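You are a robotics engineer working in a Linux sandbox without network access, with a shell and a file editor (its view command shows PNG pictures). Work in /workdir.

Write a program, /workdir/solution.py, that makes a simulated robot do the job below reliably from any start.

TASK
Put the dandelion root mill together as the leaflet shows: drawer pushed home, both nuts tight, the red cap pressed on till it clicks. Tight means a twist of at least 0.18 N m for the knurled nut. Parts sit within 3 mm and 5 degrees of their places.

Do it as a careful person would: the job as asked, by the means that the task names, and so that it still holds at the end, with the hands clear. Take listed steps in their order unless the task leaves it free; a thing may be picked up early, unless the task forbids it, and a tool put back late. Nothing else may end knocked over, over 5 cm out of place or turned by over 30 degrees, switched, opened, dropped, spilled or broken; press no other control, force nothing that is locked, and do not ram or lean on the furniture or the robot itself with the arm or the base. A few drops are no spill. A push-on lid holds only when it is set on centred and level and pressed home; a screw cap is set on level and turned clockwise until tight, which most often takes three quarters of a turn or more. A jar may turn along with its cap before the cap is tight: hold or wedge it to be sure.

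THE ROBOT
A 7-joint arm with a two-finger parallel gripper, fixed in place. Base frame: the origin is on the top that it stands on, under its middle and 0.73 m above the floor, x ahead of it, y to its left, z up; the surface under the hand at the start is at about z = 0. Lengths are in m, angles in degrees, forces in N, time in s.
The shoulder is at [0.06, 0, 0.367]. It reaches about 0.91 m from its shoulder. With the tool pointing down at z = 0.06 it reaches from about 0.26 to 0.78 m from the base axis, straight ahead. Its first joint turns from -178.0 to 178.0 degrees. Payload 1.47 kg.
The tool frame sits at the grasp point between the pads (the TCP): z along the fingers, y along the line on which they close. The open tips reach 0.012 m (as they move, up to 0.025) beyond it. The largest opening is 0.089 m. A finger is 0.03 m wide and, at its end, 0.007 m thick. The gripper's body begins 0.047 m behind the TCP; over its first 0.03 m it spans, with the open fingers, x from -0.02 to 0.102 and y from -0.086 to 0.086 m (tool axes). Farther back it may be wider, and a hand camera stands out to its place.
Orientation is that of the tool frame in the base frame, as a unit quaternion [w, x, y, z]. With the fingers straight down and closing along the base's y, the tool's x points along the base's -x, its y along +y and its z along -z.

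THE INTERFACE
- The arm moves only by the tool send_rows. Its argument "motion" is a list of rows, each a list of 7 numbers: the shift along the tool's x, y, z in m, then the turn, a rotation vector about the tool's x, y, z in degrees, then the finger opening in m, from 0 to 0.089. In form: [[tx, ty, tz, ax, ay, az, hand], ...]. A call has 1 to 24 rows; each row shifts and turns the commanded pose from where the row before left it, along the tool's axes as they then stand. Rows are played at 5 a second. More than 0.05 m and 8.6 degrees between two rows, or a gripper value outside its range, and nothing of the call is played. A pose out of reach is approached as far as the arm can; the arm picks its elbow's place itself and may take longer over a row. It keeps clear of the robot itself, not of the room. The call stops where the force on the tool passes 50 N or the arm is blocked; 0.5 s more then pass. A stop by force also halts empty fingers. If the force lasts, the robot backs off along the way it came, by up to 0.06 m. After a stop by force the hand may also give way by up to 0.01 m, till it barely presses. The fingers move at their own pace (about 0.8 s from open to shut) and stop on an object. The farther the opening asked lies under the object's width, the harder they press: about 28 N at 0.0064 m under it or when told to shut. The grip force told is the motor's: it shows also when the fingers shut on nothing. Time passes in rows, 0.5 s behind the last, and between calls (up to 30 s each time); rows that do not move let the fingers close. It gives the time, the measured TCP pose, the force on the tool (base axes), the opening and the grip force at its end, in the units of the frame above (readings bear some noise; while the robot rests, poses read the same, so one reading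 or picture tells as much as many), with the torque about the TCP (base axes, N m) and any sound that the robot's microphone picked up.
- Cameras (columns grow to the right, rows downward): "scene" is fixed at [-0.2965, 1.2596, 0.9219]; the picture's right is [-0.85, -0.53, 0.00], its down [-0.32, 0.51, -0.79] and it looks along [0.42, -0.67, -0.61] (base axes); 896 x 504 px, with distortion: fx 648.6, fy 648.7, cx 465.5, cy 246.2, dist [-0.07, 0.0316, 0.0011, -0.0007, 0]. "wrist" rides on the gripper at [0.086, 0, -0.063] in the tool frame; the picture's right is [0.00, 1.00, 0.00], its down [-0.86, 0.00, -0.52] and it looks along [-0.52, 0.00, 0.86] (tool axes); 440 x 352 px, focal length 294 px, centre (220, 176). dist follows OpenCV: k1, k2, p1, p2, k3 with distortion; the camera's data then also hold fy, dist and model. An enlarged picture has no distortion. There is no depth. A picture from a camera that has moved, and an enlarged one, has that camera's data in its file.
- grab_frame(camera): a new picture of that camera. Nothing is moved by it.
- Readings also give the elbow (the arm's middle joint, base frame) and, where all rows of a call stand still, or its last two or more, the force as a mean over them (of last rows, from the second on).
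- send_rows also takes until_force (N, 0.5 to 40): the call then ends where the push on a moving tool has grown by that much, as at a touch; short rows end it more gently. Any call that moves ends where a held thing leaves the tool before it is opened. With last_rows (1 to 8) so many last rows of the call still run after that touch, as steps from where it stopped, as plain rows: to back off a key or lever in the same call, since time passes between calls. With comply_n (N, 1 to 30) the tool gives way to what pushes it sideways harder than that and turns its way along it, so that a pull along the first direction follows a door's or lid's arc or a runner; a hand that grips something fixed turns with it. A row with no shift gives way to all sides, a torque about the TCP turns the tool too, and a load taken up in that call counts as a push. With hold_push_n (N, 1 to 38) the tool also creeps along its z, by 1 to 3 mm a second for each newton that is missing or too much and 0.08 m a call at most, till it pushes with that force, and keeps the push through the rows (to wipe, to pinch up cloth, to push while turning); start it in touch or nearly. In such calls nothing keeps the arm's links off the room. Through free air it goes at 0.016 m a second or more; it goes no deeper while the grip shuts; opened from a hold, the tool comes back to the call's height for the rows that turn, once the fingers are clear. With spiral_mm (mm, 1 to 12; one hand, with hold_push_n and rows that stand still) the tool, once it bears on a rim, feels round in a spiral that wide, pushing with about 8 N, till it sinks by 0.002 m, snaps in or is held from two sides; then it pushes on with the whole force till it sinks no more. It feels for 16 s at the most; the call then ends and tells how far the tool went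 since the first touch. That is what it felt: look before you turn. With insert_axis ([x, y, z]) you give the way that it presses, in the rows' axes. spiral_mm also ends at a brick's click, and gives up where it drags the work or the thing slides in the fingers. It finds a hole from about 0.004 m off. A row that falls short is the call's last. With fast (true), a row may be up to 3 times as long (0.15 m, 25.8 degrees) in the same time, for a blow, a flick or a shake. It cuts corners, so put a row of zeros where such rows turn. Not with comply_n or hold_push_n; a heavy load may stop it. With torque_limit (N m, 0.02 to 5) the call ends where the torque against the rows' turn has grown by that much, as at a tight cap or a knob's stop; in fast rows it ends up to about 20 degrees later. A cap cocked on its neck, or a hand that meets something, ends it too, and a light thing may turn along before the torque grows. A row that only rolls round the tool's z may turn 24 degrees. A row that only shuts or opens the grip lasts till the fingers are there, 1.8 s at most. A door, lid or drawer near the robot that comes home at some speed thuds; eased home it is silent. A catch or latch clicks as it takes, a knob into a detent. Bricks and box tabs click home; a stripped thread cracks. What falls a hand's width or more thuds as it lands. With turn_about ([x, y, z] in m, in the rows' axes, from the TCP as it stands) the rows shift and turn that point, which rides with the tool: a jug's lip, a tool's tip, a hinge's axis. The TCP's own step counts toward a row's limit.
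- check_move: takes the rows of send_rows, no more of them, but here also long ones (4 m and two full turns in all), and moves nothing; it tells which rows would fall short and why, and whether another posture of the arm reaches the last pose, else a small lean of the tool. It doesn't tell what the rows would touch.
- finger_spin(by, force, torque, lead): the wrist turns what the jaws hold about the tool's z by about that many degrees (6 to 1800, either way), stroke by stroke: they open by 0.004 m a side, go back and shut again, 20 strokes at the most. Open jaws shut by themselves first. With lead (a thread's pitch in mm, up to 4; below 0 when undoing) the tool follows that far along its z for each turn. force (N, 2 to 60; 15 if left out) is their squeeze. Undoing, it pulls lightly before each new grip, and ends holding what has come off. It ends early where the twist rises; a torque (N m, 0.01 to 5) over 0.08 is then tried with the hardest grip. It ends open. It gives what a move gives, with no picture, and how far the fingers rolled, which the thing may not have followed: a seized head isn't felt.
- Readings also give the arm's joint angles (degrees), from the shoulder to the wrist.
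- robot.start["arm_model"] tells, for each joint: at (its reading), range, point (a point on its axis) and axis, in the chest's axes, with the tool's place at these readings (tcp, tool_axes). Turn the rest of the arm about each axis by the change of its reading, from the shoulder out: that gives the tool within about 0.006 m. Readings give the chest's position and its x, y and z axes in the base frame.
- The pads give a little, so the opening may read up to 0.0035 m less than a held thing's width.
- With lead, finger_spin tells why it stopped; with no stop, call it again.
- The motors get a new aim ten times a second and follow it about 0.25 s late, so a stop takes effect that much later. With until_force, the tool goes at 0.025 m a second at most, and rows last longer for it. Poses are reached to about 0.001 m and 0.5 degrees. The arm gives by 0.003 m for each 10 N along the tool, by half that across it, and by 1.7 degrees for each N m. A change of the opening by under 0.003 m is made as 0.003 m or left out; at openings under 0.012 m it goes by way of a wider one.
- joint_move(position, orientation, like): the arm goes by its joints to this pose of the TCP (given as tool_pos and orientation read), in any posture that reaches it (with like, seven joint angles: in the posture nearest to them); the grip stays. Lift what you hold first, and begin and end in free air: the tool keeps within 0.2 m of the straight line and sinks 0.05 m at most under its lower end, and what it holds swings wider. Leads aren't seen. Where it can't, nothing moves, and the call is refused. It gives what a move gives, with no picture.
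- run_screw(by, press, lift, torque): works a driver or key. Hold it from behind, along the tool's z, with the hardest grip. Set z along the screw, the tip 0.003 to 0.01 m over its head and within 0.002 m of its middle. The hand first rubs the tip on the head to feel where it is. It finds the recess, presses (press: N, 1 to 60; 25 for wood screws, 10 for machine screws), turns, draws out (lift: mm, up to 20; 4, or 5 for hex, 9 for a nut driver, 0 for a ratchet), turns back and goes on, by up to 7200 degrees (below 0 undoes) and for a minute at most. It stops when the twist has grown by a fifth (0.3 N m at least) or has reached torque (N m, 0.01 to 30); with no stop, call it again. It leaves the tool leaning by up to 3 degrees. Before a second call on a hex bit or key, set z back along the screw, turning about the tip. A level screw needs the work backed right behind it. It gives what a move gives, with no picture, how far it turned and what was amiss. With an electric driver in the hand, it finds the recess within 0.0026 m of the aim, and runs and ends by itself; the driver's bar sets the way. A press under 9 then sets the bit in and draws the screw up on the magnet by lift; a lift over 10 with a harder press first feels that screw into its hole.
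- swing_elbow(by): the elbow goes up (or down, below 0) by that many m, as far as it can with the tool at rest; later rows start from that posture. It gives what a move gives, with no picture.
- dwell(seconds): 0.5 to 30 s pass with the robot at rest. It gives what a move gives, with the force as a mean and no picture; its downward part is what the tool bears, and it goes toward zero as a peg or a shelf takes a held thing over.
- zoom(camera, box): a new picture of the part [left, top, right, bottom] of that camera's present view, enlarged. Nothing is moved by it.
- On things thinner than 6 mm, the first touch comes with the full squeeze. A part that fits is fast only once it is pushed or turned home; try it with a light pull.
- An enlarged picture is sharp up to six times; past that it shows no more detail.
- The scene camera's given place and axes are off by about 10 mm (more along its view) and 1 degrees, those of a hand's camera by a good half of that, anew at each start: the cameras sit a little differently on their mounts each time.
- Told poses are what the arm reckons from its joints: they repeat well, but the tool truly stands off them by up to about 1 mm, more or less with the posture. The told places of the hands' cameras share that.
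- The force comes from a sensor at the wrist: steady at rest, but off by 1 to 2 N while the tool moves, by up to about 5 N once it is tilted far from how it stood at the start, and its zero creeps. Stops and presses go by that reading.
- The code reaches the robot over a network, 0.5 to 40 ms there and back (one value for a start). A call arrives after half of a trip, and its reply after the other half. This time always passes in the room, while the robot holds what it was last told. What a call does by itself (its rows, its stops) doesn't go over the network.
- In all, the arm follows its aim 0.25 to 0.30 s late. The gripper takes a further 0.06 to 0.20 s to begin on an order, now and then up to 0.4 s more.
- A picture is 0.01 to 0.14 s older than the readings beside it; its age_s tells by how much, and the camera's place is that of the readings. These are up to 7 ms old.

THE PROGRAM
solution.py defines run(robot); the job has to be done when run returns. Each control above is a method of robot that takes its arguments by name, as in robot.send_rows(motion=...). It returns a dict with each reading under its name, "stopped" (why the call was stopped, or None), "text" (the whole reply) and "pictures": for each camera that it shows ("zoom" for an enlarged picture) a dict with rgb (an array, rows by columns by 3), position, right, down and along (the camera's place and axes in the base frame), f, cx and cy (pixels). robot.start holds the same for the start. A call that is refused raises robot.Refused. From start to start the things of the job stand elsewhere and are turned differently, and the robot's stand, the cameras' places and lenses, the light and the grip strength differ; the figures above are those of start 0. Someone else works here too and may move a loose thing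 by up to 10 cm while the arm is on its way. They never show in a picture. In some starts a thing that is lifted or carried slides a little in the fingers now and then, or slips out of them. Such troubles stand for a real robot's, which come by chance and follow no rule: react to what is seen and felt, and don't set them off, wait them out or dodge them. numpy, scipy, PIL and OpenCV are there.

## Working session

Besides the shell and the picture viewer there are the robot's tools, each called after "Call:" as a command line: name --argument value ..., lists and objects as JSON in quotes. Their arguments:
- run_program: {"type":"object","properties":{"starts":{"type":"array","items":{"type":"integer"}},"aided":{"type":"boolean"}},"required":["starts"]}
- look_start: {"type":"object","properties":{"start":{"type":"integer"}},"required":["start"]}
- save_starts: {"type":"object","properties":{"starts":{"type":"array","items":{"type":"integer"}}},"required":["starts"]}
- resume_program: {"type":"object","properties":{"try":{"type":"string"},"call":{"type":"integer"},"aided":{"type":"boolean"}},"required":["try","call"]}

Start 0 reads:
clock: 0.0
tool_pos: [0.1955, 0.3075, 0.3683]
orientation: [-0.001, 0.0, 1.0, 0.001]
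ft_force: [0.0, 0.0, 0.0]
ft_torque: [0.0, 0.0, 0.0]
finger_gap: 0.0887
finger_force: 0.0
joint angles: [59.0, -27.8, 6.0, 136.2, 3.0, 71.5, -116.7]
elbow: [0.0089, -0.075, 0.651]
chest position: [0.0001, 0.0, 0.3669]
chest axes: [[1.0, -0.0004, 0.0], [0.0004, 1.0, 0.0], [0.0, 0.0, 1.0]]
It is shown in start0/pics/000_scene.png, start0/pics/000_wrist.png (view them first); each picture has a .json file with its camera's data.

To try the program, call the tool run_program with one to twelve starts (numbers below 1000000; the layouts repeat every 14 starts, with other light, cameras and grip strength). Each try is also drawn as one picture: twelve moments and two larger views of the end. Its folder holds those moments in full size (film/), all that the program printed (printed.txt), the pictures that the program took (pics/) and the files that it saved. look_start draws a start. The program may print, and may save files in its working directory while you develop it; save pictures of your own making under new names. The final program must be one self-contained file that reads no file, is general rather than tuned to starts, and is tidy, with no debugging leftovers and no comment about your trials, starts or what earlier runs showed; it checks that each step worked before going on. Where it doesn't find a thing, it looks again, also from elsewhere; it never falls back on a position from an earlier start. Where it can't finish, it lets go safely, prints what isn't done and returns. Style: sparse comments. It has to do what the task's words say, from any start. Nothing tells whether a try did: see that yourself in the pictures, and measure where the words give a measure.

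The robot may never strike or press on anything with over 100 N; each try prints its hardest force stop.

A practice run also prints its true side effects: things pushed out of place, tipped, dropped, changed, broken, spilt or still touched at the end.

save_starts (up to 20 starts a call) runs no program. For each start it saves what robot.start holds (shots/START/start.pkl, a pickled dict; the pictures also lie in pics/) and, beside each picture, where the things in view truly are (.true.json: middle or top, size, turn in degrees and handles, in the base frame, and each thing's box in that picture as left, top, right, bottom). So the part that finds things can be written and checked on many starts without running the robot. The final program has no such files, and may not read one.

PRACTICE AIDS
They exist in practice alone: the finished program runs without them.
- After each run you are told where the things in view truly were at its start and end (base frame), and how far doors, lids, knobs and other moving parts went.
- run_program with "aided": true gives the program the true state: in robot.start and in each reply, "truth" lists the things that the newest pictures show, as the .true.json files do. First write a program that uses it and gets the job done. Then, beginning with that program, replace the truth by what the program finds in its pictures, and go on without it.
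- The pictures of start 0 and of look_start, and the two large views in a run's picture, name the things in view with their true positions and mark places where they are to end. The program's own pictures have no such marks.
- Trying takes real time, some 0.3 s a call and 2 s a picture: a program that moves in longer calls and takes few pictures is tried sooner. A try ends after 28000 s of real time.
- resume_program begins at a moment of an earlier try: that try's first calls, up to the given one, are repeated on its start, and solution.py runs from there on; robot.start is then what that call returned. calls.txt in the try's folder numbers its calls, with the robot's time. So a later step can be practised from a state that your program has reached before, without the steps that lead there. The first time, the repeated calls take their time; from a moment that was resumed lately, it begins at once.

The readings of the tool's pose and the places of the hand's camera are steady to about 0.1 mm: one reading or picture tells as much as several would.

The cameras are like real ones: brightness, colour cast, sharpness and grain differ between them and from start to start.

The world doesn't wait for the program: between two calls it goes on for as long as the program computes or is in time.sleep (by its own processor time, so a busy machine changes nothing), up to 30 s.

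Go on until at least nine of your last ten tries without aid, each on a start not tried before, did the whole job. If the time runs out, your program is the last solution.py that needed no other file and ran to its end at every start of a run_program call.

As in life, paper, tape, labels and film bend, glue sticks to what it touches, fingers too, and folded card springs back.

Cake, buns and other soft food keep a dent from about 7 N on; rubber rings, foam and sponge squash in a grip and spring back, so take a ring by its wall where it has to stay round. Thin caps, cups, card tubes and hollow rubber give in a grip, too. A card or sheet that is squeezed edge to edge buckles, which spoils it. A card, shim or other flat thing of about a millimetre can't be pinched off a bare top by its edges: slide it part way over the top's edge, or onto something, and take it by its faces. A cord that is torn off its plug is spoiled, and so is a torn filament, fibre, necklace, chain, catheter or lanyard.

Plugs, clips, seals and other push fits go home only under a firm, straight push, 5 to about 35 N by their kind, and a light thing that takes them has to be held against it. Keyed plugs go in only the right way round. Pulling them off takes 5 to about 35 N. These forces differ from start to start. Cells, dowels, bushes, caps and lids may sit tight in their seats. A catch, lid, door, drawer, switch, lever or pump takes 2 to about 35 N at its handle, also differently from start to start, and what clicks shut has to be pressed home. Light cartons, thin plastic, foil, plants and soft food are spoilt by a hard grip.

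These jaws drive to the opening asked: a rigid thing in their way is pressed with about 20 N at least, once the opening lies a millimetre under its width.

```bash
cd /workdir; ls -laR . | head -50; cat start0/pics/*.json; nproc; free -g; python3 -c "import cv2, scipy, numpy; print(cv2.__version__, scipy.__version__, numpy.__version__)"
```

```text
.:
total 16
drwxr-xr-x  4 agent agent 4096 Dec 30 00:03 .
drwxr-xr-x 22 root  root  4096 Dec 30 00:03 ..
drwxr-xr-x  2 agent agent 4096 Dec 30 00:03 pics
drwxr-xr-x  3 agent agent 4096 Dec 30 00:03 start0

./pics:
total 8
drwxr-xr-x 2 agent agent 4096 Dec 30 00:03 .
drwxr-xr-x 4 agent agent 4096 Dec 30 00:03 ..

./start0:
total 12
drwxr-xr-x 3 agent agent 4096 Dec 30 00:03 .
drwxr-xr-x 4 agent agent 4096 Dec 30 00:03 ..
drwxr-xr-x 2 agent agent 4096 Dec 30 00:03 pics

./start0/pics:
total 908
drwxr-xr-x 2 agent agent   4096 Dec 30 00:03 .
drwxr-xr-x 3 agent agent   4096 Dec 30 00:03 ..
-rw-r--r-- 1 agent agent    276 Jan  1  1970 000_scene.json
-rw-r--r-- 1 agent agent 661301 Jan  1  1970 000_scene.png
-rw-r--r-- 1 agent agent    195 Jan  1  1970 000_wrist.json
-rw-r--r-- 1 agent agent 247128 Jan  1  1970 000_wrist.png
{"position": [-0.2965, 1.2596, 0.9219], "right": [-0.8468, -0.5319, 0.0], "down": [-0.323, 0.5142, -0.7945], "along": [0.4226, -0.6728, -0.6072], "f": 648.6, "cx": 465.5, "cy": 246.2, "fy": 648.7, "dist": [-0.07, 0.0316, 0.0011, -0.0007, 0], "model": "radial", "age_s": 0.046}{"position": [0.1102, 0.3062, 0.4313], "right": [0.0015, 1.0, 0.0011], "down": [0.8559, -0.0019, 0.5171], "along": [0.5171, 0.0001, -0.8559], "f": 293.8, "cx": 220.0, "cy": 176.0, "age_s": 0.054}2
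               total        used        free      shared  buff/cache   available
Mem:               3           0           3           0           0           3
Swap:              0           0           0
4.12.0 1.16.1 2.3.5
```

View /workdir/start0/pics/000_scene.png

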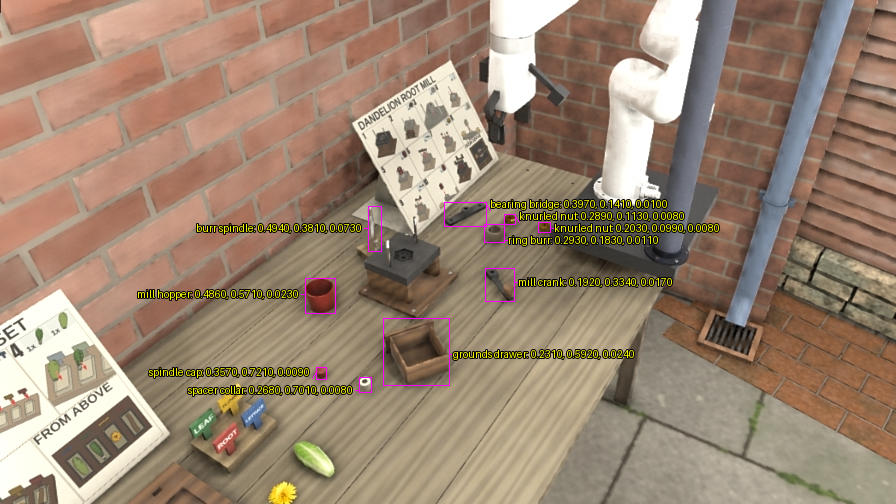

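View /workdir/start0/pics/000_wrist.png

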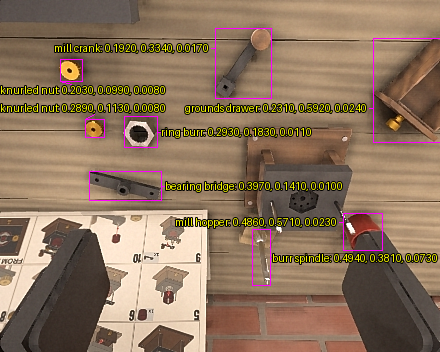

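```bash
cd /workdir; cat > solution.py <<'EOF'
import numpy as np, pickle
def run(robot):
    s = robot.start
    for k,v in s.items():
        if k!='pictures': print(k, v)
    r = robot.zoom(camera='scene', box=[345,50,515,240])
    print(r['text'])
    print({k:v for k,v in r['pictures']['zoom'].items() if k!='rgb'}, r['pictures']['zoom']['rgb'].shape)
    r = robot.zoom(camera='scene', box=[350,195,500,320])
    r = robot.zoom(camera='scene', box=[290,270,460,400])
    r = robot.zoom(camera='scene', box=[430,190,570,310])
    r = robot.zoom(camera='wrist', box=[0,200,220,352])
    r = robot.zoom(camera='wrist', box=[230,120,400,290])
    print({k:v for k,v in r['pictures']['zoom'].items() if k!='rgb'}, r['pictures']['zoom']['rgb'].shape)
    r = robot.zoom(camera='wrist', box=[50,50,190,210])
    r = robot.zoom(camera='wrist', box=[200,20,290,110])
EOF
```

```text
(no output)
```

Call:
run_program --starts '[0]' --aided true

```text
start 0: the program ran to its end; ended at 0 s after 8 calls; force stops 0; side effects: none; picture: runs/001_start0/film.png
truly, at the start (base frame, m): grounds drawer middle [0.231, 0.592, 0.024], turned 56.0 degrees; ring burr middle [0.293, 0.183, 0.011], turned 175.0 degrees; burr spindle middle [0.494, 0.381, 0.073], turned -105.0 degrees; mill hopper middle [0.486, 0.571, 0.023], turned -77.0 degrees; bearing bridge middle [0.397, 0.141, 0.01], turned -107.0 degrees; spacer collar middle [0.268, 0.701, 0.008], turned -103.0 degrees; mill crank middle [0.192, 0.334, 0.017], turned 146.0 degrees; knurled nut middle [0.203, 0.099, 0.008], turned -96.0 degrees; knurled nut middle [0.289, 0.113, 0.008], turned 96.0 degrees; spindle cap middle [0.357, 0.721, 0.009], turned 24.0 degrees
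truly, at the end (base frame, m): grounds drawer middle [0.231, 0.592, 0.024], turned 56.0 degrees; ring burr middle [0.293, 0.183, 0.011], turned 175.0 degrees; burr spindle middle [0.494, 0.381, 0.073], turned -105.0 degrees; mill hopper middle [0.486, 0.571, 0.023], turned -77.0 degrees; bearing bridge middle [0.397, 0.141, 0.01], turned -107.0 degrees; spacer collar middle [0.268, 0.701, 0.008], turned -103.0 degrees; mill crank middle [0.192, 0.334, 0.017], turned 146.0 degrees; knurled nut middle [0.203, 0.099, 0.008], turned -96.0 degrees; knurled nut middle [0.289, 0.113, 0.008], turned 96.0 degrees; spindle cap middle [0.357, 0.721, 0.009], turned 24.0 degrees
 'size': [0.04, 0.046, 0.021], 'yaw': 175.0, 'tilt': 0, 'foot_top_z': [0.0, 0.021]}, {'name': 'burr spindle', 'centre': [0.494, 0.381, 0.073], 'size': [0.025, 0.025, 0.121], 'yaw': -105.0, 'tilt': 0, 'foot_top_z': [0.012, 0.133]}, {'name': 'mill hopper', 'centre': [0.486, 0.571, 0.023], 'size': [0.06, 0.058, 0.046], 'yaw': -77.0, 'tilt': 0, 'foot_top_z': [0.0, 0.046]}, {'name': 'bearing bridge', 'centre': [0.397, 0.141, 0.01], 'size': [0.12, 0.022, 0.02], 'yaw': -107.0, 'tilt': 0, 'foot_top_z': [0.0, 0.02]}, {'name': 'spacer collar', 'centre': [0.268, 0.701, 0.008], 'size': [0.02, 0.02, 0.016], 'yaw': -103.0, 'tilt': 0, 'foot_top_z': [0.0, 0.016]}, {'name': 'mill crank', 'centre': [0.192, 0.334, 0.017], 'size': [0.101, 0.024, 0.034], 'yaw': 146.0, 'tilt': 0, 'foot_top_z': [0.0, 0.034]}, {'name': 'knurled nut', 'centre': [0.203, 0.099, 0.008], 'size': [0.026, 0.026, 0.015], 'yaw': -96.0, 'tilt': 0, 'foot_top_z': [0.0, 0.015]}, {'name': 'knurled nut', 'centre': [0.289, 0.113, 0.008], 'size': [0.026, 0.026, 0.015], 'yaw': 96.0, 'tilt': 0, 'foot_top_z': [0.0, 0.015]}, {'name': 'spindle cap', 'centre': [0.357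, 0.721, 0.009], 'size': [0.018, 0.018, 0.017], 'yaw': 24.0, 'tilt': 0, 'foot_top_z': [0.0, 0.017]}]
arm_model {'at': [58.98, -27.82, 6.0, 136.18, 3.05, 71.51, -116.67], 'range': [[-175.0, 175.0], [-116.0, 118.0], [-175.0, 175.0], [-3.0, 181.0], [-175.0, 175.0], [-95.0, 178.0], [-175.0, 175.0]], 'point': [[0.06, 0.0, 0.0], [0.06, 0.0, 0.0], [-0.0105, -0.1172, 0.2592], [0.0086, -0.0748, 0.2835], [0.1617, 0.2393, 0.2484], [0.1617, 0.2393, 0.2484], [0.1957, 0.3073, 0.1515]], 'axis': [[0.0, 0.0, 1.0], [-0.857, 0.5153, 0.0], [-0.2405, -0.4, 0.8844], [-0.9, 0.4332, -0.0488], [0.4253, 0.8478, -0.3168], [-0.8936, 0.4489, 0.0016], [-0.0013, 0.0011, -1.0]], 'slides': [False, False, False, False, False, False, False], 'tcp': [0.1955, 0.3075, 0.0017], 'tool_axes': [[-1.0, 0.0, 0.0013], [0.0, 1.0, 0.0011], [-0.0013, 0.0011, -1.0]]}
2.64 times; it has an f, cx and cy of its own
{'position': array([-0.2965,  1.2596,  0.9219]), 'right': array([-0.8468, -0.5319,  0.    ]), 'down': array([-0.323 ,  0.5142, -0.7945]), 'along': array([ 0.4226, -0.6728, -0.6072]), 'f': 1709.4, 'cx': 542.3, 'cy': 521.8, 'age_s': 0.042} (506, 896, 3)
{'position': array([0.1102, 0.3063, 0.4313]), 'right': array([0.0019, 1.    , 0.0015]), 'down': array([ 0.856 , -0.0025,  0.517 ]), 'along': array([ 5.17e-01,  2.00e-04, -8.56e-01]), 'f': 608.3, 'cx': 23.3, 'cy': 116.0, 'age_s': 0.041} (352, 440, 3)
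```

Call:
save_starts --starts '[0,1,2,3,4,5,6,7,8,9,10,11,12,13]'

```text
shots/0: start.pkl, pics/000_scene.true.json, pics/000_wrist.true.json
shots/1: start.pkl, pics/000_scene.true.json, pics/000_wrist.true.json
shots/2: start.pkl, pics/000_scene.true.json, pics/000_wrist.true.json
shots/3: start.pkl, pics/000_scene.true.json, pics/000_wrist.true.json
shots/4: start.pkl, pics/000_scene.true.json, pics/000_wrist.true.json
shots/5: start.pkl, pics/000_scene.true.json, pics/000_wrist.true.json
shots/6: start.pkl, pics/000_scene.true.json, pics/000_wrist.true.json
shots/7: start.pkl, pics/000_scene.true.json, pics/000_wrist.true.json
shots/8: start.pkl, pics/000_scene.true.json, pics/000_wrist.true.json
shots/9: start.pkl, pics/000_scene.true.json, pics/000_wrist.true.json
shots/10: start.pkl, pics/000_scene.true.json, pics/000_wrist.true.json
shots/11: start.pkl, pics/000_scene.true.json, pics/000_wrist.true.json
shots/12: start.pkl, pics/000_scene.true.json, pics/000_wrist.true.json
shots/13: start.pkl, pics/000_scene.true.json, pics/000_wrist.true.json
```

```bash
cd /workdir; find runs -type f | head -50; cat runs/001_start0/printed.txt | head -c 5000; cat runs/001_start0/calls.txt; ls shots/0/pics; cat shots/0/pics/000_scene.true.json
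```

```text
runs/001_start0/film/01_0s.png
runs/001_start0/film/11_0s.png
runs/001_start0/film/09_0s.png
runs/001_start0/film/03_0s.png
runs/001_start0/film/06_0s.png
runs/001_start0/film/02_0s.png
runs/001_start0/film/00_0s.png
runs/001_start0/film/04_0s.png
runs/001_start0/film/10_0s.png
runs/001_start0/film/08_0s.png
runs/001_start0/film/07_0s.png
runs/001_start0/film/05_0s.png
runs/001_start0/calls.txt
runs/001_start0/solution.py
runs/001_start0/printed.txt
runs/001_start0/pics/007_zoom.json
runs/001_start0/pics/004_zoom.png
runs/001_start0/pics/008_zoom.png
runs/001_start0/pics/000_scene.png
runs/001_start0/pics/003_zoom.json
runs/001_start0/pics/005_zoom.png
runs/001_start0/pics/002_zoom.json
runs/001_start0/pics/000_wrist.json
runs/001_start0/pics/000_scene.json
runs/001_start0/pics/007_zoom.png
runs/001_start0/pics/008_zoom.json
runs/001_start0/pics/000_wrist.png
runs/001_start0/pics/001_zoom.png
runs/001_start0/pics/001_zoom.json
runs/001_start0/pics/006_zoom.json
runs/001_start0/pics/006_zoom.png
runs/001_start0/pics/004_zoom.json
runs/001_start0/pics/003_zoom.png
runs/001_start0/pics/002_zoom.png
runs/001_start0/pics/005_zoom.json
runs/001_start0/film.png
stopped None
text clock: 0.0
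tool_pos: [0.1955, 0.3075, 0.3683]
orientation: [-0.001, 0.0, 1.0, 0.001]
ft_force: [0.0, 0.0, 0.0]
ft_torque: [0.0, 0.0, 0.0]
finger_gap: 0.0887
finger_force: 0.0
joint angles: [59.0, -27.8, 6.0, 136.2, 3.0, 71.5, -116.7]
elbow: [0.0089, -0.075, 0.651]
chest position: [0.0001, 0.0, 0.3669]
chest axes: [[1.0, -0.0004, 0.0], [0.0004, 1.0, 0.0], [0.0, 0.0, 1.0]]
clock 0.0
tool_pos [0.1955, 0.3075, 0.3683]
orientation [-0.001, 0.0, 1.0, 0.001]
ft_force [0.0, 0.0, 0.0]
ft_torque [0.0, 0.0, 0.0]
finger_gap 0.0887
finger_force 0.0
joint angles [59.0, -27.8, 6.0, 136.2, 3.0, 71.5, -116.7]
elbow [0.0089, -0.075, 0.651]
chest position [0.0001, 0.0, 0.3669]
chest axes [[1.0, -0.0004, 0.0], [0.0004, 1.0, 0.0], [0.0, 0.0, 1.0]]
truth [{'name': 'grounds drawer', 'centre': [0.231, 0.592, 0.024], 'size': [0.1, 0.118, 0.048], 'yaw': 56.0, 'tilt': 0, 'foot_top_z': [0.0, 0.048]}, {'name': 'ring burr', 'centre': [0.293, 0.183, 0.011], 'size': [0.04, 0.046, 0.021], 'yaw': 175.0, 'tilt': 0, 'foot_top_z': [0.0, 0.021]}, {'name': 'burr spindle', 'centre': [0.494, 0.381, 0.073], 'size': [0.025, 0.025, 0.121], 'yaw': -105.0, 'tilt': 0, 'foot_top_z': [0.012, 0.133]}, {'name': 'mill hopper', 'centre': [0.486, 0.571, 0.023], 'size': [0.06, 0.058, 0.046], 'yaw': -77.0, 'tilt': 0, 'foot_top_z': [0.0, 0.046]}, {'name': 'bearing bridge', 'centre': [0.397, 0.141, 0.01], 'size': [0.12, 0.022, 0.02], 'yaw': -107.0, 'tilt': 0, 'foot_top_z': [0.0, 0.02]}, {'name': 'spacer collar', 'centre': [0.268, 0.701, 0.008], 'size': [0.02, 0.02, 0.016], 'yaw': -103.0, 'tilt': 0, 'foot_top_z': [0.0, 0.016]}, {'name': 'mill crank', 'centre': [0.192, 0.334, 0.017], 'size': [0.101, 0.024, 0.034], 'yaw': 146.0, 'tilt': 0, 'foot_top_z': [0.0, 0.034]}, {'name': 'knurled nut', 'centre': [0.203, 0.099, 0.008], 'size': [0.026, 0.026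, 0.015], 'yaw': -96.0, 'tilt': 0, 'foot_top_z': [0.0, 0.015]}, {'name': 'knurled nut', 'centre': [0.289, 0.113, 0.008], 'size': [0.026, 0.026, 0.015], 'yaw': 96.0, 'tilt': 0, 'foot_top_z': [0.0, 0.015]}, {'name': 'spindle cap', 'centre': [0.357, 0.721, 0.009], 'size': [0.018, 0.018, 0.017], 'yaw': 24.0, 'tilt': 0, 'foot_top_z': [0.0, 0.017]}]
arm_model {'at': [58.98, -27.82, 6.0, 136.18, 3.05, 71.51, -116.67], 'range': [[-175.0, 175.0], [-116.0, 118.0], [-175.0, 175.0], [-3.0, 181.0], [-175.0, 175.0], [-95.0, 178.0], [-175.0, 175.0]], 'point': [[0.06, 0.0, 0.0], [0.06, 0.0, 0.0], [-0.0105, -0.1172, 0.2592], [0.0086, -0.0748, 0.2835], [0.1617, 0.2393, 0.2484], [0.1617, 0.2393, 0.2484], [0.1957, 0.3073, 0.1515]], 'axis': [[0.0, 0.0, 1.0], [-0.857, 0.5153, 0.0], [-0.2405, -0.4, 0.8844], [-0.9, 0.4332, -0.0488], [0.4253, 0.8478, -0.3168], [-0.8936, 0.4489, 0.0016], [-0.0013, 0.0011, -1.0]], 'slides': [False, False, False, False, False, False, False], 'tcp': [0.1955, 0.3075, 0.0017], 'tool_axes': [[-1.0, 0.0, 0.0013], [0.0, 1.0, 0.0011], [-0.0013, 0.0011, -1.0]]}
2.64 times; it has an f, cx and cy of its own
{'position': array([-0.2965,  1.2596,  0.9219]), 'right': array([-0.8468, -0.5319,  0.    ]), 'down': array([-0.323 ,  0.5142, -0.7945]), 'along': array([ 0.4226, -0.6728, -0.6072]), 'f': 1709.4, 'cx': 542.3, 'cy': 521.8, 'age_s': 0.042} (506, 896, 3)
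{'position': array([0.1102, 0.3063, 0.4313]), 'right': array([0.0019, 1.    , 0.0015]), 'down': array([ 0.856 , -0.0025,  0.517 ]), 'along': array([ 5.17e-01,  2.00e-04, -8.56e-01]), 'f': 608.3, 'cx': 23.3, 'cy': 116.0, 'age_s': 0.041} (352, 440, 3)
1 0.0 s zoom
2 0.1 s zoom
3 0.1 s zoom
4 0.1 s zoom
5 0.1 s zoom
6 0.1 s zoom
7 0.1 s zoom
8 0.1 s zoom
000_scene.json
000_scene.png
000_scene.true.json
000_wrist.json
000_wrist.png
000_wrist.true.json
{"time_s": 0.0, "things": [{"name": "grounds drawer", "centre": [0.231, 0.592, 0.024], "size": [0.1, 0.118, 0.048], "yaw": 56.0, "tilt": 0, "foot_top_z": [0.0, 0.048], "box": [383, 318, 449, 385]}, {"name": "ring burr", "centre": [0.293, 0.183, 0.011], "size": [0.04, 0.046, 0.021], "yaw": 175.0, "tilt": 0, "foot_top_z": [0.0, 0.021], "box": [484, 224, 504, 242]}, {"name": "burr spindle", "centre": [0.494, 0.381, 0.073], "size": [0.025, 0.025, 0.121], "yaw": -105.0, "tilt": 0, "foot_top_z": [0.012, 0.133], "box": [368, 206, 381, 251]}, {"name": "mill hopper", "centre": [0.486, 0.571, 0.023], "size": [0.06, 0.058, 0.046], "yaw": -77.0, "tilt": 0, "foot_top_z": [0.0, 0.046], "box": [305, 278, 335, 313]}, {"name": "bearing bridge", "centre": [0.397, 0.141, 0.01], "size": [0.12, 0.022, 0.02], "yaw": -107.0, "tilt": 0, "foot_top_z": [0.0, 0.02], "box": [444, 202, 486, 226]}, {"name": "spacer collar", "centre": [0.268, 0.701, 0.008], "size": [0.02, 0.02, 0.016], "yaw": -103.0, "tilt": 0, "foot_top_z": [0.0, 0.016], "box": [359, 377, 371, 392]}, {"name": "mill crank", "centre": [0.192, 0.334, 0.017], "size": [0.101, 0.024, 0.034], "yaw": 146.0, "tilt": 0, "foot_top_z": [0.0, 0.034], "box": [485, 268, 514, 301]}, {"name": "knurled nut", "centre": [0.203, 0.099, 0.008], "size": [0.026, 0.026, 0.015], "yaw": -96.0, "tilt": 0, "foot_top_z":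 [0.0, 0.015], "box": [538, 222, 550, 232]}, {"name": "knurled nut", "centre": [0.289, 0.113, 0.008], "size": [0.026, 0.026, 0.015], "yaw": 96.0, "tilt": 0, "foot_top_z": [0.0, 0.015], "box": [504, 214, 515, 224]}, {"name": "spindle cap", "centre": [0.357, 0.721, 0.009], "size": [0.018, 0.018, 0.017], "yaw": 24.0, "tilt": 0, "foot_top_z": [0.0, 0.017], "box": [316, 367, 326, 379]}]}
```

View /workdir/runs/001_start0/film.png

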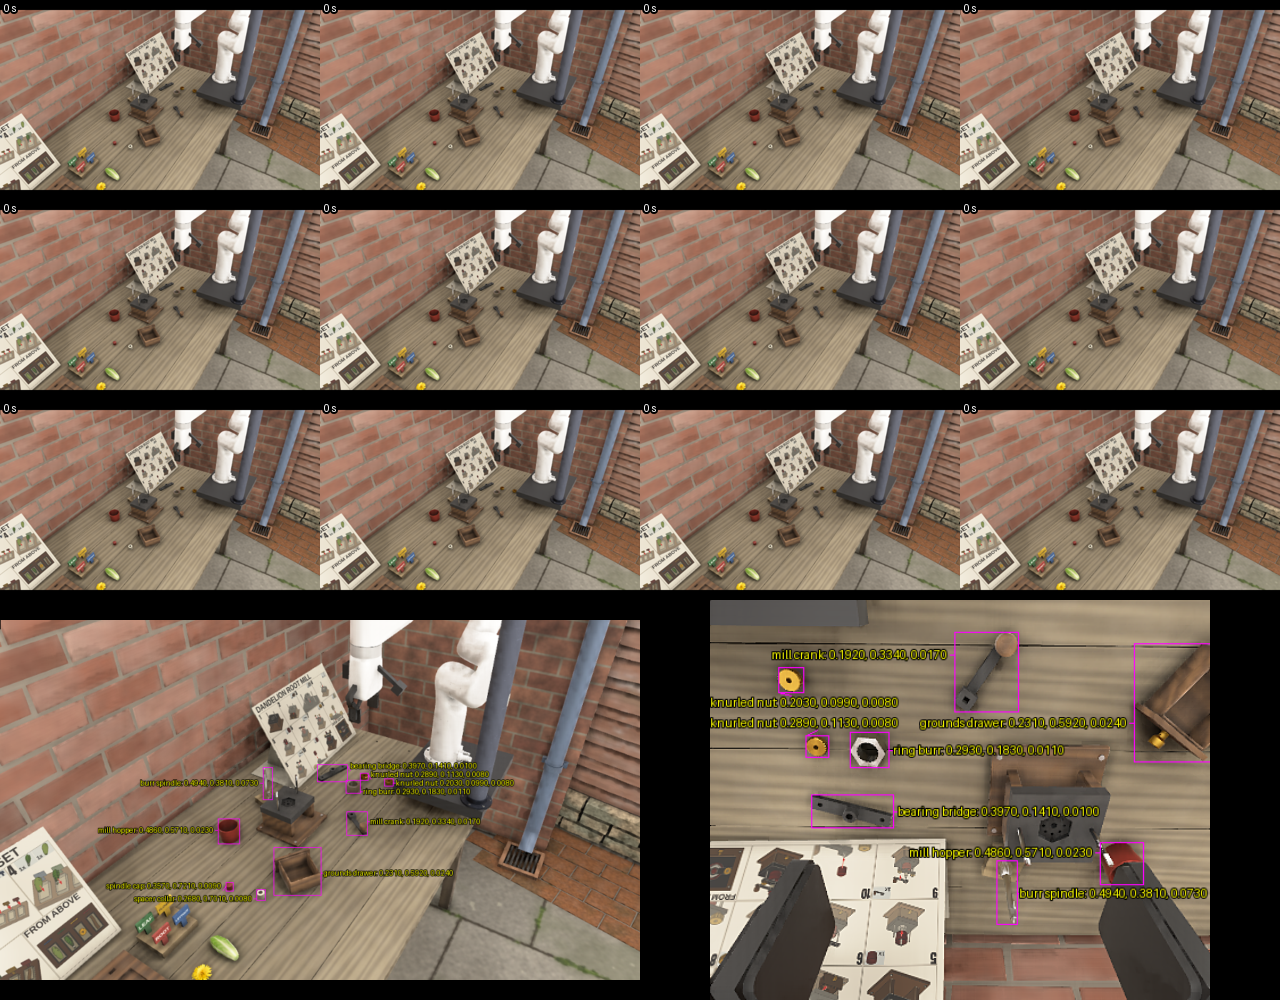

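View /workdir/runs/001_start0/pics/001_zoom.png

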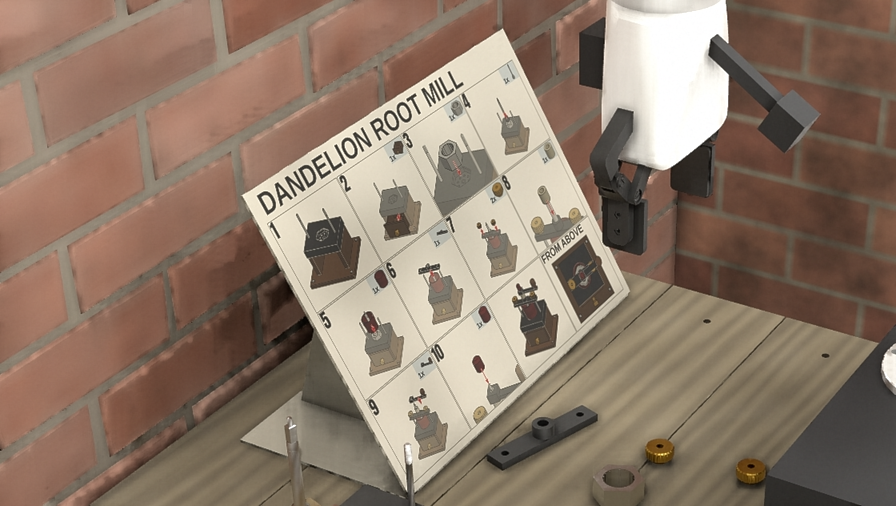

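View /workdir/runs/001_start0/pics/002_zoom.png

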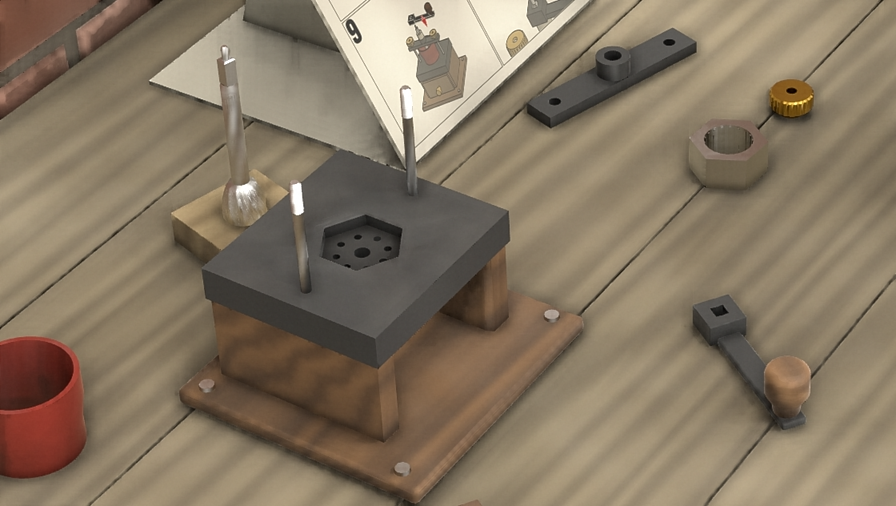

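```bash
cd /workdir; mkdir -p tmp; cat > mont.py <<'EOF'
import sys, cv2, numpy as np
def mont(files, out, cols=3, w=None):
    ims=[cv2.imread(f) if isinstance(f,str) else f for f in files]
    if w:
        ims=[cv2.resize(i,(w,int(i.shape[0]*w/i.shape[1])),interpolation=cv2.INTER_AREA if w<i.shape[1] else cv2.INTER_CUBIC) for i in ims]
    H=max(i.shape[0] for i in ims); W=max(i.shape[1] for i in ims)
    rows=(len(ims)+cols-1)//cols
    o=np.zeros((rows*H,cols*W,3),np.uint8)
    for k,i in enumerate(ims):
        r,c=divmod(k,cols); o[r*H:r*H+i.shape[0],c*W:c*W+i.shape[1]]=i
        if isinstance(files[k],str):
            t='/'.join(files[k].split('/')[-3:]).replace('pics/','').replace('.png','')
            cv2.putText(o,t,(c*W+3,r*H+12),0,0.4,(0,255,0),1)
    cv2.imwrite(out,o)
if __name__=='__main__':
    mont(sys.argv[4:],sys.argv[1],int(sys.argv[2]),int(sys.argv[3]) or None)
EOF
python3 mont.py tmp/m.png 3 600 $(for i in 1 2 3 4 5 6 7 8 9 10 11 12; do echo shots/$i/pics/000_scene.png; done)
python3 mont.py tmp/m2.png 4 440 $(for i in 1 2 3 4 5 6 7 8 9 10 11 12 13; do echo shots/$i/pics/000_wrist.png; done)
```

```text
(no output)
```

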